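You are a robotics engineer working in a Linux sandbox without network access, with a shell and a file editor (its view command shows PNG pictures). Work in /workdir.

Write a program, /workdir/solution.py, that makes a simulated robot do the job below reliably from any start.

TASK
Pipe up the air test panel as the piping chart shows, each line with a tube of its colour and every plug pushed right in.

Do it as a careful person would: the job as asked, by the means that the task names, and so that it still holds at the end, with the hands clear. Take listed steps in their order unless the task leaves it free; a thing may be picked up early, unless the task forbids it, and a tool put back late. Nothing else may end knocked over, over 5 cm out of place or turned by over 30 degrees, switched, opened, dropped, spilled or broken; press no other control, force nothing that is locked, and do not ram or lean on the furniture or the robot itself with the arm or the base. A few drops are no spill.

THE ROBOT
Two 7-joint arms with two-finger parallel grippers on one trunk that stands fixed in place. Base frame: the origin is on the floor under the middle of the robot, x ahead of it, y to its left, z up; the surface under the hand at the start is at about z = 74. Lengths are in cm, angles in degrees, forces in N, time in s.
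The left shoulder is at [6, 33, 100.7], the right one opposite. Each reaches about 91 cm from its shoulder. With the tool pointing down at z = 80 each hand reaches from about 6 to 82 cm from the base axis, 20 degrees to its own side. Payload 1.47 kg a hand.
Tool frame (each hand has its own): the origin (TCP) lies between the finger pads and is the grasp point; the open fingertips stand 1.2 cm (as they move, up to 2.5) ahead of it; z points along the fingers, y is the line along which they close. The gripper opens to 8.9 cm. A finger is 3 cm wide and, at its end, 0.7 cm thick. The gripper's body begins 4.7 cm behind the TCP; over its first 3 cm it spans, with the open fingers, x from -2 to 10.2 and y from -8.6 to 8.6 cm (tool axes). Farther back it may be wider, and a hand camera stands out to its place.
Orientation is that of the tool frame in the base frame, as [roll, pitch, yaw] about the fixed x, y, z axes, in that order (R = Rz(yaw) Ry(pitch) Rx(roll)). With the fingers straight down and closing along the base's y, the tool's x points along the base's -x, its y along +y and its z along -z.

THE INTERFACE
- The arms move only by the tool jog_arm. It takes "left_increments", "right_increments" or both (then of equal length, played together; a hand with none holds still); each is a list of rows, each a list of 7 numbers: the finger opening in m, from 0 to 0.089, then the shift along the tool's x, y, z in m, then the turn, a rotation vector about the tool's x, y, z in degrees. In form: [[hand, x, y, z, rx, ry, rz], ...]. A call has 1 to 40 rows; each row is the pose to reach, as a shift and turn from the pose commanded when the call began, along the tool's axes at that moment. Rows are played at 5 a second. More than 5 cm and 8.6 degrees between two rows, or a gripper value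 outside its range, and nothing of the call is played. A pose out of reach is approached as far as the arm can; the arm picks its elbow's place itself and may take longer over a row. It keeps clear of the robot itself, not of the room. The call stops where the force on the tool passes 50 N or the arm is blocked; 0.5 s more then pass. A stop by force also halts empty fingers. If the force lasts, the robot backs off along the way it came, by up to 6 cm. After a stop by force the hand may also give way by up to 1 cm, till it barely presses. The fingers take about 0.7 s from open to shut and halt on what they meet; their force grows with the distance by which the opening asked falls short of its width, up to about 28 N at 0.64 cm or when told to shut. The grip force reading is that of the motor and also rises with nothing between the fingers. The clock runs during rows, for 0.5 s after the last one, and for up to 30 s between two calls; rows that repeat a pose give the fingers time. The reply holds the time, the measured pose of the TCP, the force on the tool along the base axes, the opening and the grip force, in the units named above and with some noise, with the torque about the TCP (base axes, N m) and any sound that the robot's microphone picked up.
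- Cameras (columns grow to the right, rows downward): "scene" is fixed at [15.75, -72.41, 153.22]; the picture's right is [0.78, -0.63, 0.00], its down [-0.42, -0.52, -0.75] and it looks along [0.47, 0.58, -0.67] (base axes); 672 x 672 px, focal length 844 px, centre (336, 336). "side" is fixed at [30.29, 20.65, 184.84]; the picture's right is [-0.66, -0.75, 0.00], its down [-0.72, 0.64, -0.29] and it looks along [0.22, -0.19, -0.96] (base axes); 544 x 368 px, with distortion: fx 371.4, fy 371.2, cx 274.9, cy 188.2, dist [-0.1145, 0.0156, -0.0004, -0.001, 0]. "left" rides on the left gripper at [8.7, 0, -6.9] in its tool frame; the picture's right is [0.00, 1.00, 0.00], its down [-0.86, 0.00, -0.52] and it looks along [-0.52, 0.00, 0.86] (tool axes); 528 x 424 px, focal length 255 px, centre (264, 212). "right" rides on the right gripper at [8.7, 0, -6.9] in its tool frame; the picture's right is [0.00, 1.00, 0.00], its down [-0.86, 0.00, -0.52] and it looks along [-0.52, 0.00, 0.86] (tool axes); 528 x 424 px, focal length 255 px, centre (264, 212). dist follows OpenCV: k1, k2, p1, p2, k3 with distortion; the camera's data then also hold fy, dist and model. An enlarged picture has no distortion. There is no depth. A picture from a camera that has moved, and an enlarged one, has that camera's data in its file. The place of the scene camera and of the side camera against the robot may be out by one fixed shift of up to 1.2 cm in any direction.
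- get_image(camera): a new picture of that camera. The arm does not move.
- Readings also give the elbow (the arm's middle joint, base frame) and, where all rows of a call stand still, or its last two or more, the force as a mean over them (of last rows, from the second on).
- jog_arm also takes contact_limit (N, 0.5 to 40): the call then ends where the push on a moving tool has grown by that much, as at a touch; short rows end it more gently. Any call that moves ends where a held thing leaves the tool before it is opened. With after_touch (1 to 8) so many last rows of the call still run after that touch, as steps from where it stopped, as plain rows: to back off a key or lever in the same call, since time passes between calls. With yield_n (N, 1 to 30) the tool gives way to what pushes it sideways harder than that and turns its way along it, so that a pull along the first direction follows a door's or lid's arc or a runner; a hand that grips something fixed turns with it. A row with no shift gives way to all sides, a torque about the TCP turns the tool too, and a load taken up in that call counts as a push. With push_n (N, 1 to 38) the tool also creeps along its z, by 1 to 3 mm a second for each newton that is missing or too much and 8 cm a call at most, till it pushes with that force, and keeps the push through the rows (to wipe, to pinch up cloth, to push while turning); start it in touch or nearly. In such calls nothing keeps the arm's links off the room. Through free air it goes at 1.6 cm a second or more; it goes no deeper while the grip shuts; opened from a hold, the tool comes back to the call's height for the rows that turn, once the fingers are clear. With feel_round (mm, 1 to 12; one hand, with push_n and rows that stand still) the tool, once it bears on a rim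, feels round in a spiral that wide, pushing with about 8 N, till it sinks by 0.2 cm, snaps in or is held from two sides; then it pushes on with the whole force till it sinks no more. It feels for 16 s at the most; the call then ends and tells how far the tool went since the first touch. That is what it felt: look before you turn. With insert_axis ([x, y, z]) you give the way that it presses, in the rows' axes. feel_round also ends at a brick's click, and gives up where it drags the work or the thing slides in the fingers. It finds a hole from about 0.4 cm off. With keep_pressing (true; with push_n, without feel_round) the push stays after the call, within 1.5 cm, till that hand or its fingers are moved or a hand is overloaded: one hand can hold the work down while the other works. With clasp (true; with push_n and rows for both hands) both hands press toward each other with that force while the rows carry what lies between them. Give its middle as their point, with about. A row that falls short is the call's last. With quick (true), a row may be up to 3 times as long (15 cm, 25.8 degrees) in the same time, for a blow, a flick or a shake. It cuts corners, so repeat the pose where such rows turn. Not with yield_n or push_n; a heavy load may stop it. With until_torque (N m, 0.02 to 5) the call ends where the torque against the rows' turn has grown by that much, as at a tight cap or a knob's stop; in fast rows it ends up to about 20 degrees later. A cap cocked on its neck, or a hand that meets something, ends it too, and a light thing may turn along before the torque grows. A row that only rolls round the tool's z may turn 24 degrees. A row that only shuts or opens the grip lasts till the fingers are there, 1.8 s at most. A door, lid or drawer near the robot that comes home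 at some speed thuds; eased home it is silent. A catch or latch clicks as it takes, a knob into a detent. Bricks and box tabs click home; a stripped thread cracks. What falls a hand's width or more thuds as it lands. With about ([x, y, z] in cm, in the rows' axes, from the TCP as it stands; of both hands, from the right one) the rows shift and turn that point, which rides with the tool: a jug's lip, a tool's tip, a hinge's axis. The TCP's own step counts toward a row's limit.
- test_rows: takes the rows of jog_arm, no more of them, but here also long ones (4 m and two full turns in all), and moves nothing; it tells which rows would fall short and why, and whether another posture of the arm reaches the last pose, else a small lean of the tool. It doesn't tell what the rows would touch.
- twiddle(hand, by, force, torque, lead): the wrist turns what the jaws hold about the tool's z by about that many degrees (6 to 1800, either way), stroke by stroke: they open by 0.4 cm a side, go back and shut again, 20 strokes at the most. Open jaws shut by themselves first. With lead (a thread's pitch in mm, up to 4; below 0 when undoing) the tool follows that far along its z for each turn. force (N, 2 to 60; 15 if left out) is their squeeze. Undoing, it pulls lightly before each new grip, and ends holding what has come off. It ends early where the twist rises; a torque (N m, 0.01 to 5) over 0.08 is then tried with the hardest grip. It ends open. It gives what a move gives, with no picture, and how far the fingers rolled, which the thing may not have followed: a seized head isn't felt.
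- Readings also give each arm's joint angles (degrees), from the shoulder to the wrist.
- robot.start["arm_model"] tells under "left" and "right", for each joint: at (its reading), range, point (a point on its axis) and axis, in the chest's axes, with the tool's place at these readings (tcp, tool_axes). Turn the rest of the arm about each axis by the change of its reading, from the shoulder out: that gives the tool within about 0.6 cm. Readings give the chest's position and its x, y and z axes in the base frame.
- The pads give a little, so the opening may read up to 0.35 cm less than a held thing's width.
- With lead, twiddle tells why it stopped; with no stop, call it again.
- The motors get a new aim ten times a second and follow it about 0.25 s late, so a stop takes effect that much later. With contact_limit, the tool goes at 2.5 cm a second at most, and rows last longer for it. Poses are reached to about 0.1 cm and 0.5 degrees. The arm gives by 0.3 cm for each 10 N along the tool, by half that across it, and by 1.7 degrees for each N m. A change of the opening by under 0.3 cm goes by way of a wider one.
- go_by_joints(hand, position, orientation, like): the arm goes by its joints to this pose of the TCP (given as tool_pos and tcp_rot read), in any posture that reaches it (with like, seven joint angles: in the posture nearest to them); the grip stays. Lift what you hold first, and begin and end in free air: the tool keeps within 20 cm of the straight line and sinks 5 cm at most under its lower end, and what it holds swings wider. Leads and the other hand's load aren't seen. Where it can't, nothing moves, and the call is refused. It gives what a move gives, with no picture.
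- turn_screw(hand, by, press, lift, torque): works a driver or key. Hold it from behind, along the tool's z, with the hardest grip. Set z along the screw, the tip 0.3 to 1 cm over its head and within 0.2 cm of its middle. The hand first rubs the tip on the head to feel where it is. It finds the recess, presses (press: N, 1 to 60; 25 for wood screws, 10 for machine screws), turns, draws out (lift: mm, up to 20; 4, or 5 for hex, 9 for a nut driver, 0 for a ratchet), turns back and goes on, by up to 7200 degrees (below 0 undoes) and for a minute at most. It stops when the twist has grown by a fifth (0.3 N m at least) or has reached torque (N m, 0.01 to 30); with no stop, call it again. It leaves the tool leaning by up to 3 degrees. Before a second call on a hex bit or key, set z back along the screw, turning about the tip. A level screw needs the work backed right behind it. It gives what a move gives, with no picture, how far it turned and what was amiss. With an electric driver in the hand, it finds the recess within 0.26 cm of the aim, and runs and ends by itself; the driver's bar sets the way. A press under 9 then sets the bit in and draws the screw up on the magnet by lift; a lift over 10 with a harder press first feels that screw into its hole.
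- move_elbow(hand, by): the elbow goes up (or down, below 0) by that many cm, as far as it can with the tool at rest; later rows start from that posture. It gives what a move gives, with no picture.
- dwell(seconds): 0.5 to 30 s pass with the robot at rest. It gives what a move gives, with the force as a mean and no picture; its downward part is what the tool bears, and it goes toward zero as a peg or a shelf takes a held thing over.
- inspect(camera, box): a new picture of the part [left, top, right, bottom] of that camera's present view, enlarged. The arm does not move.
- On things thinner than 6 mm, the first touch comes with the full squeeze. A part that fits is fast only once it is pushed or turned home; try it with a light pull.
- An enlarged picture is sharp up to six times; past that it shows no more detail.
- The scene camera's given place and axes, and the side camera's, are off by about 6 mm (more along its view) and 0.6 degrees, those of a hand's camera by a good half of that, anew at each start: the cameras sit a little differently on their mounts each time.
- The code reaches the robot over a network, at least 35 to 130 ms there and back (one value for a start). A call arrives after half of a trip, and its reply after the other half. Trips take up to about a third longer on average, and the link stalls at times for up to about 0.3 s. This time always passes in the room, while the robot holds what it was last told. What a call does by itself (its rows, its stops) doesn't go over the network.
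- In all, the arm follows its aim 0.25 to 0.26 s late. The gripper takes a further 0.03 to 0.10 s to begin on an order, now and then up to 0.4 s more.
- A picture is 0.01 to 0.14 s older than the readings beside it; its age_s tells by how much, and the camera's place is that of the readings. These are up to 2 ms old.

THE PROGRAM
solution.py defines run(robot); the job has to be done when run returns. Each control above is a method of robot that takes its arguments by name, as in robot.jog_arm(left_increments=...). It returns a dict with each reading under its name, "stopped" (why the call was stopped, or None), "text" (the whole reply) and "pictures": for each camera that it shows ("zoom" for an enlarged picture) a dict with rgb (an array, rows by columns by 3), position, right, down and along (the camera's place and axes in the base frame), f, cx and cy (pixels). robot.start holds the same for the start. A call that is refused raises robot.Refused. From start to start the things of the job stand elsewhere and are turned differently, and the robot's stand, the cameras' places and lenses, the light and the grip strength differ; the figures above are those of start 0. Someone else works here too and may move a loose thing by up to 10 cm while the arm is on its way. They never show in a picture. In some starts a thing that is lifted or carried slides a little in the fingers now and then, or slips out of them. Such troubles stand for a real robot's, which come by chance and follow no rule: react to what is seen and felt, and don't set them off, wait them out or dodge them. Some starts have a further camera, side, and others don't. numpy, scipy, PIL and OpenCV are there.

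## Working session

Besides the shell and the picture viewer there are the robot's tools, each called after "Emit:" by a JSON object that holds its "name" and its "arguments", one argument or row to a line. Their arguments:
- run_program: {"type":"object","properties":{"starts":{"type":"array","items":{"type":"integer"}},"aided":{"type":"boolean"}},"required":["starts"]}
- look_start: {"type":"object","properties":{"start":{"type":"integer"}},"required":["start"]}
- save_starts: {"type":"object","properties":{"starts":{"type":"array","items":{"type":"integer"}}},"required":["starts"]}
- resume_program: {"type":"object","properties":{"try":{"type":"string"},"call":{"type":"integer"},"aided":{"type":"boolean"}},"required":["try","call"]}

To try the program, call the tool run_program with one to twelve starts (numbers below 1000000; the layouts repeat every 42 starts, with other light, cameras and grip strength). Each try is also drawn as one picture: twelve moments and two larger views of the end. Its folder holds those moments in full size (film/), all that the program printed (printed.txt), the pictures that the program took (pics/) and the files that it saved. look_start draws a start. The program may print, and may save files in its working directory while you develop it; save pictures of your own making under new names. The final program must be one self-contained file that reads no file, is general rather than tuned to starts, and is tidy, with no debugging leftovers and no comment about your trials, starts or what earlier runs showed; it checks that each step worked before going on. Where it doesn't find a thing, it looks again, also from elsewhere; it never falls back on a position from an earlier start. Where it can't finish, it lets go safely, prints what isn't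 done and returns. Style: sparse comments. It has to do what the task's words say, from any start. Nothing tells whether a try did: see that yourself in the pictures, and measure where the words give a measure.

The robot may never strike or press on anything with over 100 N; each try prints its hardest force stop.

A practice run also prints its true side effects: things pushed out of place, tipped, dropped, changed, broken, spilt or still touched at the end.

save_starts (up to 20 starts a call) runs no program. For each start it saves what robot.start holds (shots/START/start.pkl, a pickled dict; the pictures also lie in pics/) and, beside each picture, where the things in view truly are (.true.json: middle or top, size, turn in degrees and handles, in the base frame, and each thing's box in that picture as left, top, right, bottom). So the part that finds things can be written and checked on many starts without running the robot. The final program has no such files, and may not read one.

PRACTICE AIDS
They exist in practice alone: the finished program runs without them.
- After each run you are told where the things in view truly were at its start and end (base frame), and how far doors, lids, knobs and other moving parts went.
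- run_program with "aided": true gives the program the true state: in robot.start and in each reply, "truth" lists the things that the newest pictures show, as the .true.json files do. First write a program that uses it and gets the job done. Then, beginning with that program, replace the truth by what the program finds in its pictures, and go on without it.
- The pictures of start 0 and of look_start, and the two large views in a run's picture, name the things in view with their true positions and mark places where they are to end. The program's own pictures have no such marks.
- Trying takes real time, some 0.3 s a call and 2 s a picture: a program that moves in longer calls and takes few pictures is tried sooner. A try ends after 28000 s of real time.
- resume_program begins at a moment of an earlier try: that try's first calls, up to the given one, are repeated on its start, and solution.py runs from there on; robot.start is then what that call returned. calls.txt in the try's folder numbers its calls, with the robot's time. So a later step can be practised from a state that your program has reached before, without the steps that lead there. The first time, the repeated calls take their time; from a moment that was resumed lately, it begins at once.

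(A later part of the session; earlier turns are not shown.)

View /tmp/a.png

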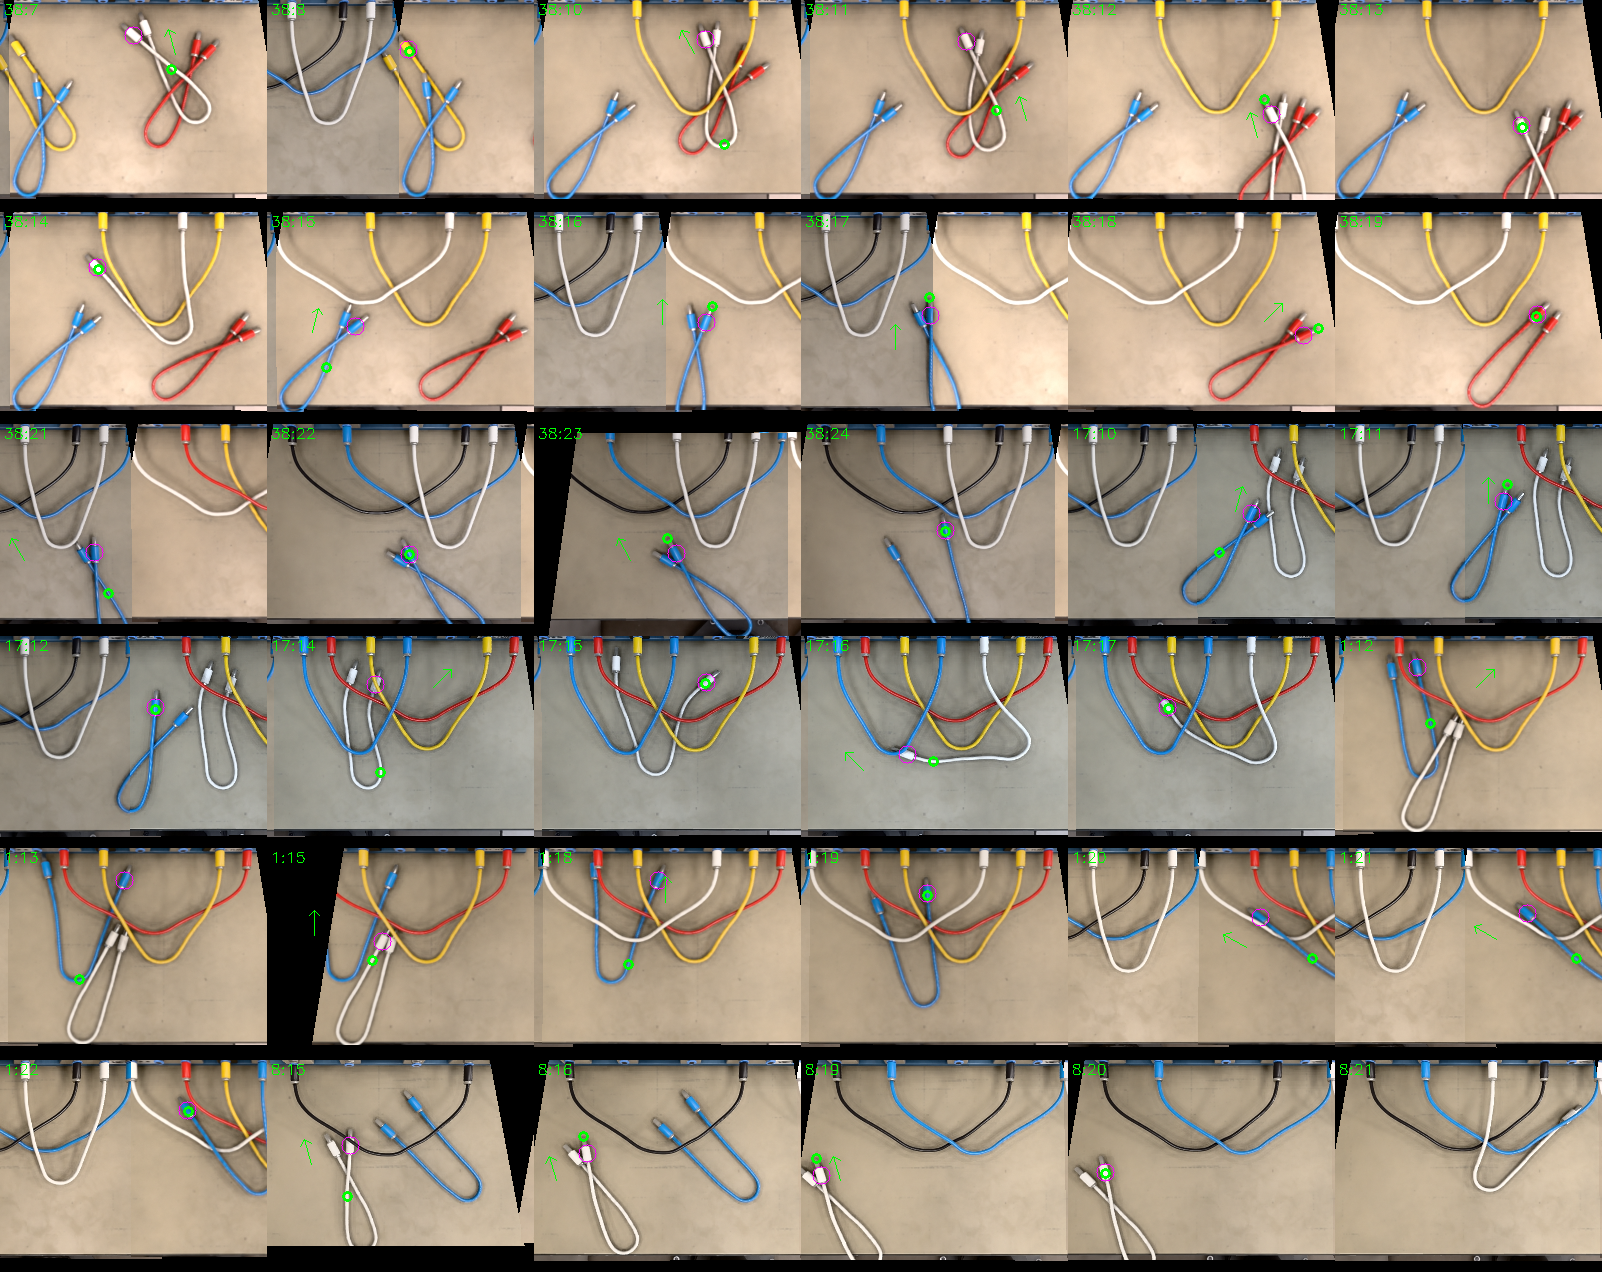

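```bash
cd /workdir && wc -l src/*.py && cat src/a_base.py
```

```text
  293 src/a_base.py
  160 src/b_panel.py
  337 src/c_sight.py
  271 src/d_grip.py
  485 src/e_job.py
 1546 total
"""Pipes up the air test panel. Lengths are in cm, angles in degrees, forces in N."""
from collections import Counter
from contextlib import suppress
from functools import lru_cache
from itertools import islice, product

import cv2
import numpy as np
from scipy.ndimage import gaussian_filter
from scipy.optimize import least_squares
from scipy.spatial import cKDTree
from scipy.spatial.transform import Rotation
import pickle, time, traceback  #DBG
np.set_printoptions(precision=2, suppress=True, linewidth=200, legacy='1.25')  #DBG
LOG = []  #DBG
def log(*a):  #DBG
    if LOG: print(*a, file=LOG[0], flush=True)  #DBG

# The piping chart, and the ports by their distance to the right of the regulator's.
CHART = (
    ("black", "REGULATOR OUT", "VALVE IN"),
    ("white", "PRESS UP", "VALVE A"),
    ("blue", "PRESS DOWN", "VALVE B"),
    ("white", "VALVE C", "GATE OPEN"),
    ("blue", "VALVE D", "GATE SHUT"),
    ("red", "VALVE E", "EJECTOR AIR"),
    ("yellow", "CUP", "EJECTOR VAC"),
)
PORTS = {
    "REGULATOR OUT": 0.0, "PRESS DOWN": 9.0, "PRESS UP": 20.0, "VALVE IN": 28.5, "VALVE A": 32.9,
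    "VALVE B": 37.3, "VALVE C": 41.7, "VALVE D": 46.1, "VALVE E": 50.5, "CUP": 57.0,
    "GATE SHUT": 63.0, "GATE OPEN": 70.0, "EJECTOR VAC": 76.0, "EJECTOR AIR": 80.5,
}
COLOURS = ("black", "white", "blue", "red", "yellow")
MATERIALS = COLOURS + ("metal",)
TABLE_Z, TABLE_DEPTH = 74.0, 33.0
PORT_HEIGHT, ARCH_HEIGHT, CARRY_HEIGHT, HANG_HEIGHT = 4.8, 4.2, 8.0, 38.0

# A plug along its axis, from the middle of its coloured sleeve: collar, sleeve, metal stem.
REAR, SLEEVE, TIP = -1.7, 1.3, 2.9
COLLAR_R, SLEEVE_R, STEM_R, TUBE_R = 0.62, 0.7, 0.4, 0.3
RADII = {"sleeve": SLEEVE_R, "stem": STEM_R, "tube": TUBE_R}
TUBE_LENGTH, LEG = 39.5, 20.0  # a tube keeps its U shape; LEG reaches from a plug's middle to the bend

FINGER_REACH, FINGER_HALF_WIDTH, FINGER_THICK, WIDE_OPEN = 2.5, 1.5, 0.7, 8.9
CAMERA_PLACE = np.array([8.7, 0.0, -6.9])
CAMERA_AXES = np.array([[0, 1, 0], [-0.856, 0, -0.517], [-0.517, 0, 0.856]]).T
CLEAR_BOX = np.array([120, 0, 408, 232])  # the part of a hand camera's view that the fingers leave free
TILT, MOST_YAW = 15.0, 125.0
UP = np.array([0.0, 0.0, 1.0])


class Stuck(Exception):
    """The job cannot go on."""


# ---------------------------------------------------------------- geometry

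def vec(*values):
    return np.array(values, float)


def norm(v):
    return np.linalg.norm(v, axis=-1)


def unit(v):
    return v / (norm(v)[..., None] + 1e-12)


def ramp(x, low, high):
    return np.clip((x - low) / (high - low), 0, 1)


def wrap(angle):
    return (angle + 180) % 360 - 180


def mesh(*ranges):
    return np.stack(np.meshgrid(*ranges, indexing="ij"), -1).astype(float)


def disc(radius):
    return cv2.getStructuringElement(cv2.MORPH_ELLIPSE, (2 * int(radius) + 1,) * 2)


def direction(yaw, pitch=0.0):
    yaw, pitch = np.broadcast_arrays(np.radians(yaw), np.radians(pitch))
    return np.stack([np.cos(yaw) * np.cos(pitch), np.sin(yaw) * np.cos(pitch), np.sin(pitch)], -1)


def bearing(v):
    return np.degrees(np.arctan2(v[1], v[0]))


def distance(cloud, points):
    """How far each point is from the nearest one of a cloud, seen from above."""
    return np.minimum(cKDTree(cloud[:, :2]).query(points[..., :2], distance_upper_bound=8)[0], 8)


def euler(order, angles):
    return Rotation.from_euler(order, angles, degrees=True).as_matrix()


def turn_of(matrix):
    return Rotation.from_matrix(matrix).as_rotvec(degrees=True)


def turned(rotvec):
    return Rotation.from_rotvec(rotvec, degrees=True).as_matrix()


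def heading_axes(yaw, pitch=0.0):
    """Columns: ahead, left and up of something that points this way."""
    return euler("yz", [-pitch, yaw])


def attitude(yaw=0.0, tilt=TILT, roll=0.0):
    """Fingers down and leaning ahead by tilt; at roll 0 the camera is on the leading side."""
    return heading_axes(yaw, tilt) @ np.diag([1.0, -1, -1]) @ euler("z", roll)


def climb(score, start, moves):
    """The nearest peak of score, reached by ever finer combinations of these moves."""
    moves = mesh(*[(0, -1, 1)] * len(moves)).reshape(-1, len(moves)) @ moves
    for scale in (1, 0.4, 0.16):
        for _ in range(8):
            best = score(start + scale * moves).argmax()
            start = start + scale * moves[best]
            if best == 0:
                break
    return start


def sample(image, pixels, outside=0.0):
    pixels = np.asarray(pixels, np.float32) - 0.5
    shape = pixels.shape[:-1]
    flat = pixels.reshape(-1, 2)
    grid = np.resize(flat, (-(-len(flat) // 256), 256, 2))
    out = cv2.remap(image, grid[..., 0], grid[..., 1], cv2.INTER_LINEAR,
                    borderMode=cv2.BORDER_CONSTANT, borderValue=(outside,) * 4)
    return out.reshape(-1, *image.shape[2:])[:len(flat)].reshape(shape + image.shape[2:])


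class View:
    """A picture with its camera; mount is the camera's offset from where it is said to be."""

    def __init__(self, picture, mount=np.zeros(6)):
        self.rgb = picture["rgb"]
        self.f = picture["f"]
        self.centre = vec(picture["cx"], picture["cy"])
        self.said = (np.array(picture["position"], float),
                     np.array([picture[k] for k in ("right", "down", "along")], float).T)
        self.remount(mount)

    def remount(self, mount):
        place, axes = self.said
        self.place = place + axes @ mount[:3]
        self.axes = axes @ turned(mount[3:])

    def depth(self, points):
        return (points - self.place) @ self.axes[:, 2]

    def project(self, points):
        local = (np.asarray(points) - self.place) @ self.axes
        return self.centre + self.f * local[..., :2] / np.maximum(local[..., 2:], 0.1)

    def shows(self, points, margin=0):
        pixels = self.project(points)
        return ((pixels > margin) & (pixels < vec(*self.rgb.shape[1::-1]) - margin)).all(-1)

    def on_level(self, pixels, z):
        """Where the rays through these pixels meet a level plane."""
        rays = (pixels - self.centre) / self.f @ self.axes[:, :2].T + self.axes[:, 2]
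        return self.place + rays * (z - self.place[2]) / np.minimum(rays[..., 2:], -0.01)


# ---------------------------------------------------------------- arms

class Hand:
    def __init__(self, robot, side):
        self.robot, self.side = robot, side
        self.sign = 1 if side == "left" else -1
        self.shoulder = vec(6, 33 * self.sign, 100.7)
        self.mount = np.zeros(6)
        self.heard = ""
        self.read(robot.start)
        self.rebase()
        self.opening = min(self.gap, WIDE_OPEN)

    def read(self, reply):
        side = self.side
        self.pos = vec(*reply[side + "_tool_pos"])
        self.rot = euler("xyz", reply[side + "_tcp_rot"])
        self.gap = reply[side + "_finger_gap"]
        self.force = vec(*reply.get(side + "_mean force", reply[side + "_contact_force"]))
        self.elbow = vec(*reply[side + "_elbow"])  #DBG
        self.stopped = reply["stopped"]
        self.heard += str(reply.get("heard") or "")
        self.reply = reply  #DBG
        extra = {k: str(v)[:160] for k, v in reply.items() if v is not None and not k.startswith(('left_', 'right_', 'chest', 'left joints', 'right joints', 'stopped in', 'text', 'pictures', 'clock', 'truth', 'arm_model', 'stops so', 'hardest'))}  #DBG
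        log('    .', reply['clock'], side[0], self.pos, reply[side + '_tcp_rot'], 'F', self.force, 'gap', self.gap, 'el', self.elbow[1], np.round(reply[side + '_joint angles']).astype(int), ('EXTRA ' + str(extra)) if extra else '')  #DBG

    def rebase(self):
        self.aim_pos, self.aim_rot = self.pos.copy(), self.rot.copy()

    def follow(self, poses, opening=None, step=3.0, hold=0, free=True, **options):
        """Jogs through (position, rotation) poses; False if the arm was stopped on the way."""
        if opening is not None:
            self.opening = opening
        path, (pos, rot) = [], (self.aim_pos, self.aim_rot)
        for to_pos, to_rot in poses:
            turn = turn_of(to_rot @ rot.T)
            count = int(max(norm(to_pos - pos) / step, norm(turn) / 7.5)) + 1
            path += [(pos + (to_pos - pos) * k / count, turned(turn * k / count) @ rot)
                     for k in range(1, count + 1)]
            pos, rot = to_pos, to_rot
        path += path[-1:] * hold
        for first in range(0, len(path), 40):
            part = path[first:first + 40]
            rows = [[self.opening / 100, *((p - self.aim_pos) @ self.aim_rot / 100),
                     *turn_of(self.aim_rot.T @ r)] for p, r in part]
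            options[self.side + "_increments"] = np.array(rows).tolist()
            self.read(self.robot.jog_arm(**options))
            self.aim_pos, self.aim_rot = part[-1]
            short = (norm(self.pos - self.aim_pos) > 0.5
                     or norm(turn_of(self.rot.T @ self.aim_rot)) > 1.5)
            if self.stopped or (free and short):
                self.rebase()
            if self.stopped:
                return False
        return True

    def move(self, pos=None, rot=None, **options):
        pose = (self.aim_pos if pos is None else pos, self.aim_rot if rot is None else rot)
        return self.follow([pose], **options)

    def wrist(self, pos, rot):
        return pos - 24.7 * rot[:, 2] - self.shoulder

    def stretch(self, pos, rot):
        """The share of the arm's reach that this pose takes."""
        return norm(self.wrist(pos, rot)) / 69.5

    def reaches(self, pos, rot):
        """Not too far, and not so near that the elbow would fold out to the wall on the left."""
        wrist = self.wrist(pos, rot)
        return self.stretch(pos, rot) < 1 and wrist[0] > 11 and norm(wrist[:2]) > 21 + 8 * ramp(-wrist[1], 0, 20)

    def within_reach(self, pos, rot):
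        """This pose, drawn level toward the shoulder if the arm is too short for it."""
        while self.stretch(pos, rot) > 0.995:
            pos = pos - 0.5 * unit(self.wrist(pos, rot) * vec(1, 1, 0))
        return pos, rot

    def travel(self, pos, rot):
        """An empty hand's long move through free air, ending with the elbow upright."""
        swing = bearing(self.wrist(pos, rot))
        like = [-self.sign * swing, 10, 0, 125, 0, 35, self.sign * wrap(bearing(rot[:, 0]) - swing)]
        try:
            self.read(self.robot.go_by_joints(
                hand=self.side, position=pos.tolist(), like=[float(a) for a in like],
                orientation=Rotation.from_matrix(rot).as_euler("xyz", degrees=True).tolist()))
            self.rebase()
        except self.robot.Refused:
            log('travel refused', pos, traceback.format_exc()[-300:])  #DBG
            self.move(pos, rot)
        if self.stopped and norm(self.pos - pos) > 3:
            raise Stuck(f"the {self.side} arm was held up on its way")

    def camera_pose(self, place, rot):
        """The tool pose that puts the camera at this place."""
        return place - rot @ CAMERA_PLACE, rot

    def picture(self, box=None):
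        if box is None:
            reply = self.robot.get_image(camera=self.side)
        else:
            reply = self.robot.inspect(camera=self.side, box=[int(round(b)) for b in box])
        self.heard += str(reply.get("heard") or "")
        if reply.get('heard'): log('EXTRA in picture', reply['heard'])  #DBG
        view = View(next(iter(reply["pictures"].values())), self.mount)
        Hand.count = getattr(Hand, 'count', 0) + 1; view.n = Hand.count; view.truth = reply.get('truth')  #DBG
        if LOG: pickle.dump(dict(n=view.n, side=self.side, mount=self.mount, gap=self.gap, pos=self.pos, rot=self.rot, truth=view.truth, tag=traceback.extract_stack()[-4:-1].__repr__()), LOG[1]); LOG[1].flush()  #DBG
        return view

    def look_at(self, point, zoom):
        local = ((point - self.pos) @ self.rot - CAMERA_PLACE) @ CAMERA_AXES - self.mount[:3]
        half = vec(264, 212)
        middle = np.clip(half + 255 * local[:2] / local[2], half / zoom, 2 * half - half / zoom)
        return self.picture([*(middle - half / zoom), *(middle + half / zoom)])
```

```bash
cd /workdir && cat src/d_grip.py
```

```text
# ---------------------------------------------------------------- what is in the way

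class Line:
    """A line of the chart, with its ports from left to right."""

    def __init__(self, panel, colour, *ports):
        self.panel, self.colour, self.ports = panel, colour, ports
        self.left, self.right = (PORTS[port] for port in ports)
        self.filled, self.rests, self.lower_end = [], [], None
        half, angles = (self.right - self.left) / 2, np.linspace(0, np.pi, 60)
        depth = np.sqrt((TUBE_LENGTH / 2) ** 2 - (1.15 * half) ** 2)
        self.arch = panel.before(self.left + half - half * np.cos(angles), 3 + depth * np.sin(angles), ARCH_HEIGHT)

    @property
    def done(self):
        return len(self.filled) == 2

    def seated(self, port):
        pose = np.r_[self.panel.before(PORTS[port], SLEEVE, PORT_HEIGHT), self.panel.yaw, 0]
        return Plug(self.colour, pose, port=port)


class Move:
    """A loose plug and the port that it is to go into."""

    # Ways to lay a hanging tube down, measured from its first port toward its second: the hand high up
    # and low down (along, back, turn), and how the tube then lies (its bend along, its free leg's turn).
    LAYS = (((9, 7, 10), (8, 11, 60), (-3, 63)),
            ((8, 3, -15), (12, 8, 5), (0.6, 46)),
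            ((1.5, 3, -50), (7, 5, 0), (1.3, 33)))

    def __init__(self, plug, line, port):
        self.plug, self.line, self.port = plug, line, port
        self.side = 1 if port == line.ports[1] else -1
        self.first, self.lay = not line.filled, 0

    def landings(self):
        """For each way to lay the tube, points along the plug at its free end."""
        plug, panel = self.plug, self.line.panel
        width = self.side * (plug.mate.middle - plug.middle) @ plug.axes[:, 1] if plug.mate else 5
        bend, turn = np.transpose([lies for *_, lies in self.LAYS])
        bends = panel.before(PORTS[self.port] - self.side * bend, LEG + 3.5, 0)
        legs = direction(panel.yaw + self.side * (turn - 25 * ramp(width, 4.5, -4.5)))
        return bends[:, None] + legs[:, None] * (LEG + vec(-1.5, 0, 1.5))[:, None]


class Plan:
    """What lies on the table and what hangs over it, as points."""

    # Corners of the fingers, their linkage and the camera, in the tool frame.
    HULL = np.concatenate([mesh(x, y, [z]).reshape(-1, 3) for x, y, z in (
        ((-1.5, 1.5), (-2.3, 2.3), FINGER_REACH), ((-1.5, 1.5), (-3.6, 3.6), -1.5),
        ((-2, 2), (-6.6, 0, 6.6), -4.2), ((-4, 4), (-7, 7), -7), ((6, 8, 10.2), (-3, 3), -4.7))])

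    def __init__(self, sight, lines):
        self.sight, self.panel = sight, sight.panel
        self.done = [line for line in lines if line.done]
        self.looks = []
        traced = []
        for line in self.done:
            left, right = (line.seated(port) for port in line.ports)
            cost, path = sight.trace(left, [right], ARCH_HEIGHT)[1][0]
            log('   arch', line.ports, round(cost, 1))  #DBG
            if cost < 15:
                line.arch = path
                traced.append(path)
        for path in traced:
            sight.pass_over(path, TUBE_R, [sight.view_of(path[0])])
        seated = [line.seated(port) for line in lines for port in line.filled]
        for plug in seated:
            sight.pass_over(np.array([plug.point(SLEEVE), plug.point(REAR + SLEEVE_R)]), SLEEVE_R, sight.views)
        self.stubs = np.reshape([plug.point(ahead) for plug in seated for ahead in np.arange(-6, 1.1, 0.5)], (-1, 3))
        self.fixed = np.concatenate([self.stubs] + [line.arch for line in self.done])
        grid = self.panel.before(*mesh(np.arange(-19, 100, 0.25), np.arange(0, TABLE_DEPTH, 0.25)).T, 0.5)
        self.clouds = {name: np.concatenate([grid[sight.share(name, grid) > 0.5]]
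                                            + [line.arch for line in self.done if line.colour == name] * 4)
                       for name in MATERIALS}

    def add_look(self, close, centre):
        self.looks.append(centre)
        for name, new in close.clouds().items():
            old = self.clouds[name]
            new = new[self.panel.local(new)[1] > 0]
            self.clouds[name] = np.r_[old[norm((old - centre)[:, :2]) > 8], new[norm((new - centre)[:, :2]) < 8]]

    def looked_at(self, point):
        return any(norm((point - centre)[:2]) < 5.5 for centre in self.looks)

    def clutter(self):
        return np.concatenate(list(self.clouds.values()))

    def onto_tube(self, colour, point):
        """The middle of the tube of this colour next to a point, or None."""
        cloud = self.clouds[colour]
        for radius in (1.3, 0.7):
            near = cloud[norm((cloud - point)[:, :2]) < radius]
            if len(near) < 5:
                return None
            point = vec(*near[:, :2].mean(0), np.median(near[:, 2]))
        return point

    def burden(self, plug, colour):
        """About how many tubes of another colour lie over the plug's; those near the plug count for more."""
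        points = np.linspace(plug.tube[:-1], plug.tube[1:], 3, endpoint=False)
        weights = 1 + 3 * ramp(np.arange(points.shape[1]), 16, 6)
        return (colour != plug.colour) * ramp(self.sight.share(colour, points), 0.4, 0.8).mean(0) @ weights

    def allows(self, hand, pos, rot):
        """Whether the hand can be here, clear of the panel, of the wall and of what is plugged in."""
        along, back, height = self.panel.local(pos + self.HULL @ rot.T)
        skyline = np.select([along < -18, back < -14, back < -3.2, back < -0.7, back < 0.3], [99, 40, 11.8, 7.4, 6], -1)
        x, y, z = ((self.stubs - pos) @ rot).T
        give = 1.2 * np.maximum(self.panel.local(self.stubs)[1] - 3, 0) - 0.6
        width = np.interp(z, (-4.2, -1.5, FINGER_REACH), (6.6, 3.6, 2.3))
        pressed = (abs(x) < 2) & (abs(y) < width - give) & (z < FINGER_REACH + SLEEVE_R)
        return hand.reaches(pos, rot) and (height > skyline).all() and not pressed.any()


# ---------------------------------------------------------------- where to take hold

class Grip:
    """A way to take hold of a plug by its sleeve, its stem or its tube, so far ahead of its middle."""

    HOVER = 1.7
    SIDESTEPS = mesh(np.arange(-5, 5.1, 0.5), np.arange(-5, 5.1, 0.5), [0]).reshape(-1, 3)

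    def __init__(self, plan, hand, part, ahead, point, yaw, tilt=0.0, pitch=0.0):
        self.hand, self.part, self.ahead, self.point, self.yaw, self.tilt = hand, part, ahead, point, yaw, tilt
        self.radius = RADII[part]
        self.rot = attitude(yaw, tilt + pitch)
        self.entry, self.target, self.rest = np.zeros(3), None, None

        depth = 0.65 + 0.02 * abs(pitch) if part == "sleeve" else 1.0
        around = (plan.clutter() - point) @ heading_axes(yaw)
        around = around[(norm(around[:, :2]) < 8) & (around[:, 2] > -depth - 0.15)]
        lean = 0.6 * np.tan(np.radians(tilt)) * np.maximum(around[:, 2], 0)
        around[:, 0] -= np.clip(around[:, 0], -lean, 0)
        self.overhead = around[around[:, 2] > 2]
        beside = around[(around[:, 2] <= 2) & (abs(around[:, 0]) < FINGER_HALF_WIDTH + 0.1), 1]
        gaps = np.outer([1, -1], beside) - self.radius
        rooms = vec(*(np.sort(np.r_[gap[gap > 0.3], 2, 2, 2])[2] - 0.05 for gap in gaps))
        left, right = np.clip(rooms - FINGER_THICK - 0.15, 0.2, 0.75)
        self.opening = 2 * self.radius + left + right
        self.cost = 12 * np.maximum(FINGER_THICK + 0.3 - rooms, 0).sum() + 0.3 * (1.5 - left - right)
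        self.rooms = rooms  #DBG

        rise = FINGER_HALF_WIDTH * np.sin(np.radians(tilt))
        ends = point + heading_axes(yaw, pitch) @ vec(0, (left - right) / 2, rise - depth)
        ends[2] = max(ends[2], plan.panel.table + 0.1 + FINGER_HALF_WIDTH * abs(self.rot[2, 0]))
        self.pos = ends - FINGER_REACH * self.rot[:, 2]
        self.cost += (abs(yaw) / 200 + tilt / 50 + hand.stretch(self.pos, self.rot)
                      + 2 * ramp(-hand.sign * point[1], 0, 25))
        if abs(yaw) > MOST_YAW or not plan.allows(hand, self.pos, self.rot):
            self.cost = np.inf

    def find_entry(self, plan):
        """Finds where fingers and plug can pass between the tubes that hang overhead."""
        x, y, _ = np.moveaxis(self.overhead - self.SIDESTEPS[:, None], -1, 0)
        hit = (abs(x) < FINGER_HALF_WIDTH + 0.5) & (abs(y) < self.radius + FINGER_THICK + 0.3)
        if self.part == "sleeve":
            hit |= (x > 0) & (x < TIP + 0.5 - self.ahead) & (abs(y) < STEM_R + 0.4)
        steps = norm(self.SIDESTEPS)
        costs = 0.6 * steps + 3 * ramp(steps, 1.5, 3) + 12 * ramp(hit.sum(1), 1, 12)
        for k in np.argsort(costs)[:60]:
            self.entry = heading_axes(self.yaw) @ self.SIDESTEPS[k]
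            if plan.allows(self.hand, self.pos + self.entry + self.HOVER * UP, self.rot):
                self.cost += costs[k]
                return
        self.cost = np.inf

    def __repr__(self):  #DBG
        return f'<{self.part} {"shift" if self.target else "DIRECT"} {self.hand.side} {self.point} y{self.yaw:.0f} t{self.tilt} open{self.opening:.1f} a{self.ahead:.1f} rooms{self.rooms} entry{self.entry[:2]} c{self.cost:.1f}>'  #DBG


def cheapest(grips, finish, failed):
    """The best of some grips, to whose costs finish adds, or None."""
    best, least = None, np.inf
    for grip in grips:
        grip.cost += 3 * sum(norm(grip.point - spot) < 1.5 for spot in failed)
    for grip in sorted(grips, key=lambda grip: grip.cost)[:20]:
        if grip.cost < least:
            finish(grip)
        if grip.cost < least:
            best, least = grip, grip.cost
    return best


def direct_grip(plan, hands, move, failed):
    """The best grip with which the plug can be plugged in."""
    plug, panel, grips = move.plug, plan.panel, []
    for hand, tilt, (ahead, cost) in product(hands, (TILT, 22.0, 30.0), ((-0.3, 0), (-0.8, 0.6))):
        if hand.reaches(panel.port(move.port) + vec(-2, 0, 2), attitude(panel.yaw, tilt)):
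            ahead += 0.02 * (tilt - TILT)
            grips.append(Grip(plan, hand, "sleeve", ahead, plug.point(ahead), plug.yaw, tilt, plug.pitch))
            grips[-1].cost += cost + 2 * ramp(-hand.sign * panel.port(move.port)[1], 0, 25)
    return cheapest(grips, lambda grip: grip.find_entry(plan), failed)


def shifting_grip(plan, hands, move, failed, unseen_cost):
    """The best grip with which the plug can be drawn to a better place, with the pose to go to."""
    plug, grips = move.plug, []
    places = [("sleeve", -0.3, plug.point(-0.3), plug.yaw), ("stem", 3.1, plug.point(3.1), plug.yaw)]
    tube = [plan.onto_tube(plug.colour, point) for point in plug.tube[:32]]
    for k in range(2, len(tube) - 2, 2):
        if all(point is not None for point in tube[k - 2:k + 3]):
            places.append(("tube", REAR - 0.7 * k - 0.4, np.mean(tube[k - 1:k + 3], 0), bearing(tube[k - 1] - tube[k + 2])))
    for (part, ahead, point, heading), hand, turn in product(places, hands, (0, 180)):
        for tilt in (0.0,) if part == "tube" else (0.0, TILT):
            grip = Grip(plan, hand, part, ahead, point, wrap(heading + turn), tilt)
            grip.cost += 0.1 * abs(ahead) + (0 if plan.looked_at(point) else unseen_cost)
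            grip.cost += 4 * ramp(distance(plan.fixed, point), 3.5, 1.5)
            grips.append(grip)
    rests = Rests(plan, move)

    def finish(grip):
        grip.find_entry(plan)
        rests.aim(grip, grip.point + grip.entry)

    return cheapest(grips, finish, failed)


class Rests:
    """Spots and headings in which a plug might be laid, and what speaks against each."""

    def __init__(self, plan, move):
        self.plan, self.plug = plan, move.plug
        plug, panel = move.plug, plan.panel
        along, back, turn = mesh(np.arange(-6, 87, 1.5), np.arange(6, 22, 1.5), range(-75, 76, 15)).reshape(-1, 3).T
        self.spots, self.headings = panel.before(along, back, SLEEVE_R), panel.yaw + turn
        clutter = plan.clutter()
        own = np.r_[plug.tube[:20], [plug.point(ahead) for ahead in np.arange(REAR, TIP, 0.5)]]
        clutter = clutter[distance(own, clutter) > 0.9]
        body = self.spots + np.multiply.outer([-1.5, 0, 1.5], direction(self.headings))
        self.costs = (6 * ramp(distance(clutter, body).min(0), 3.5, 0.8) + abs(turn) / 90
                      + 5 * ramp(distance(plan.fixed, body).min(0), 4.5, 1.5))
        for spot in move.line.rests + [plug.middle]:
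            self.costs += 4 * (norm(self.spots - spot) < 2.5)
        bends = self.spots - LEG * direction(self.headings)
        if not move.first:
            # With one end plugged in, the tube springs back unless it is left close to its own shape.
            seated = move.line.seated(move.line.filled[0])
            self.costs += 8 * ramp(norm((bends - seated.point(-LEG - 2))[:, :2]), 2.5, 8)
            self.costs += 6 * ramp(abs(-move.side * turn - 40), 15, 40)
        elif plug.mate:
            spread = (along - panel.local(plug.mate.middle)[0]) * move.side
            self.costs += 3 * ramp(spread, 4, 0) + norm(bends - plug.point(-LEG)) / 15

    def aim(self, grip, start):
        """Gives the grip the best pose to lay the plug down in, coming from start, and adds its cost."""
        plan, plug = self.plan, self.plug
        turns = wrap(self.headings - plug.yaw)
        arm = grip.point - plug.middle
        goals = self.spots + norm(arm[:2]) * direction(bearing(arm) + turns)
        ways = np.linspace(start if start[2] < plan.panel.table + PORT_HEIGHT else goals, goals, 9)[1:]
        sideways = abs((self.spots - plug.middle) @ plug.axes[:, 1])
        totals = (self.costs + norm(goals - start) / 8 + abs(turns) / 60
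                  + 0.5 * sideways * ramp(-grip.ahead, 10, 18)
                  + 12 * ramp(distance(plan.fixed, ways).min(0), 3, 1)
                  + 6 * ramp(plan.panel.local(goals)[1], TABLE_DEPTH - 2, TABLE_DEPTH + 4)
                  + 100 * (abs(grip.yaw + turns) > MOST_YAW))
        for k in np.argsort(totals)[:150]:
            rot = attitude(grip.yaw + turns[k], grip.tilt)
            pos = vec(*goals[k, :2], plan.panel.table + grip.radius + 0.1) + rot @ grip.rot.T @ (grip.pos - grip.point)
            if totals[k] < 100 and plan.allows(grip.hand, pos, rot):
                grip.target, grip.rest = (pos, rot), self.spots[k]
                grip.cost += totals[k]
                grip.spot = (self.spots[k], self.headings[k], self.costs[k], totals[k])  #DBG
                return
        grip.cost = np.inf
```

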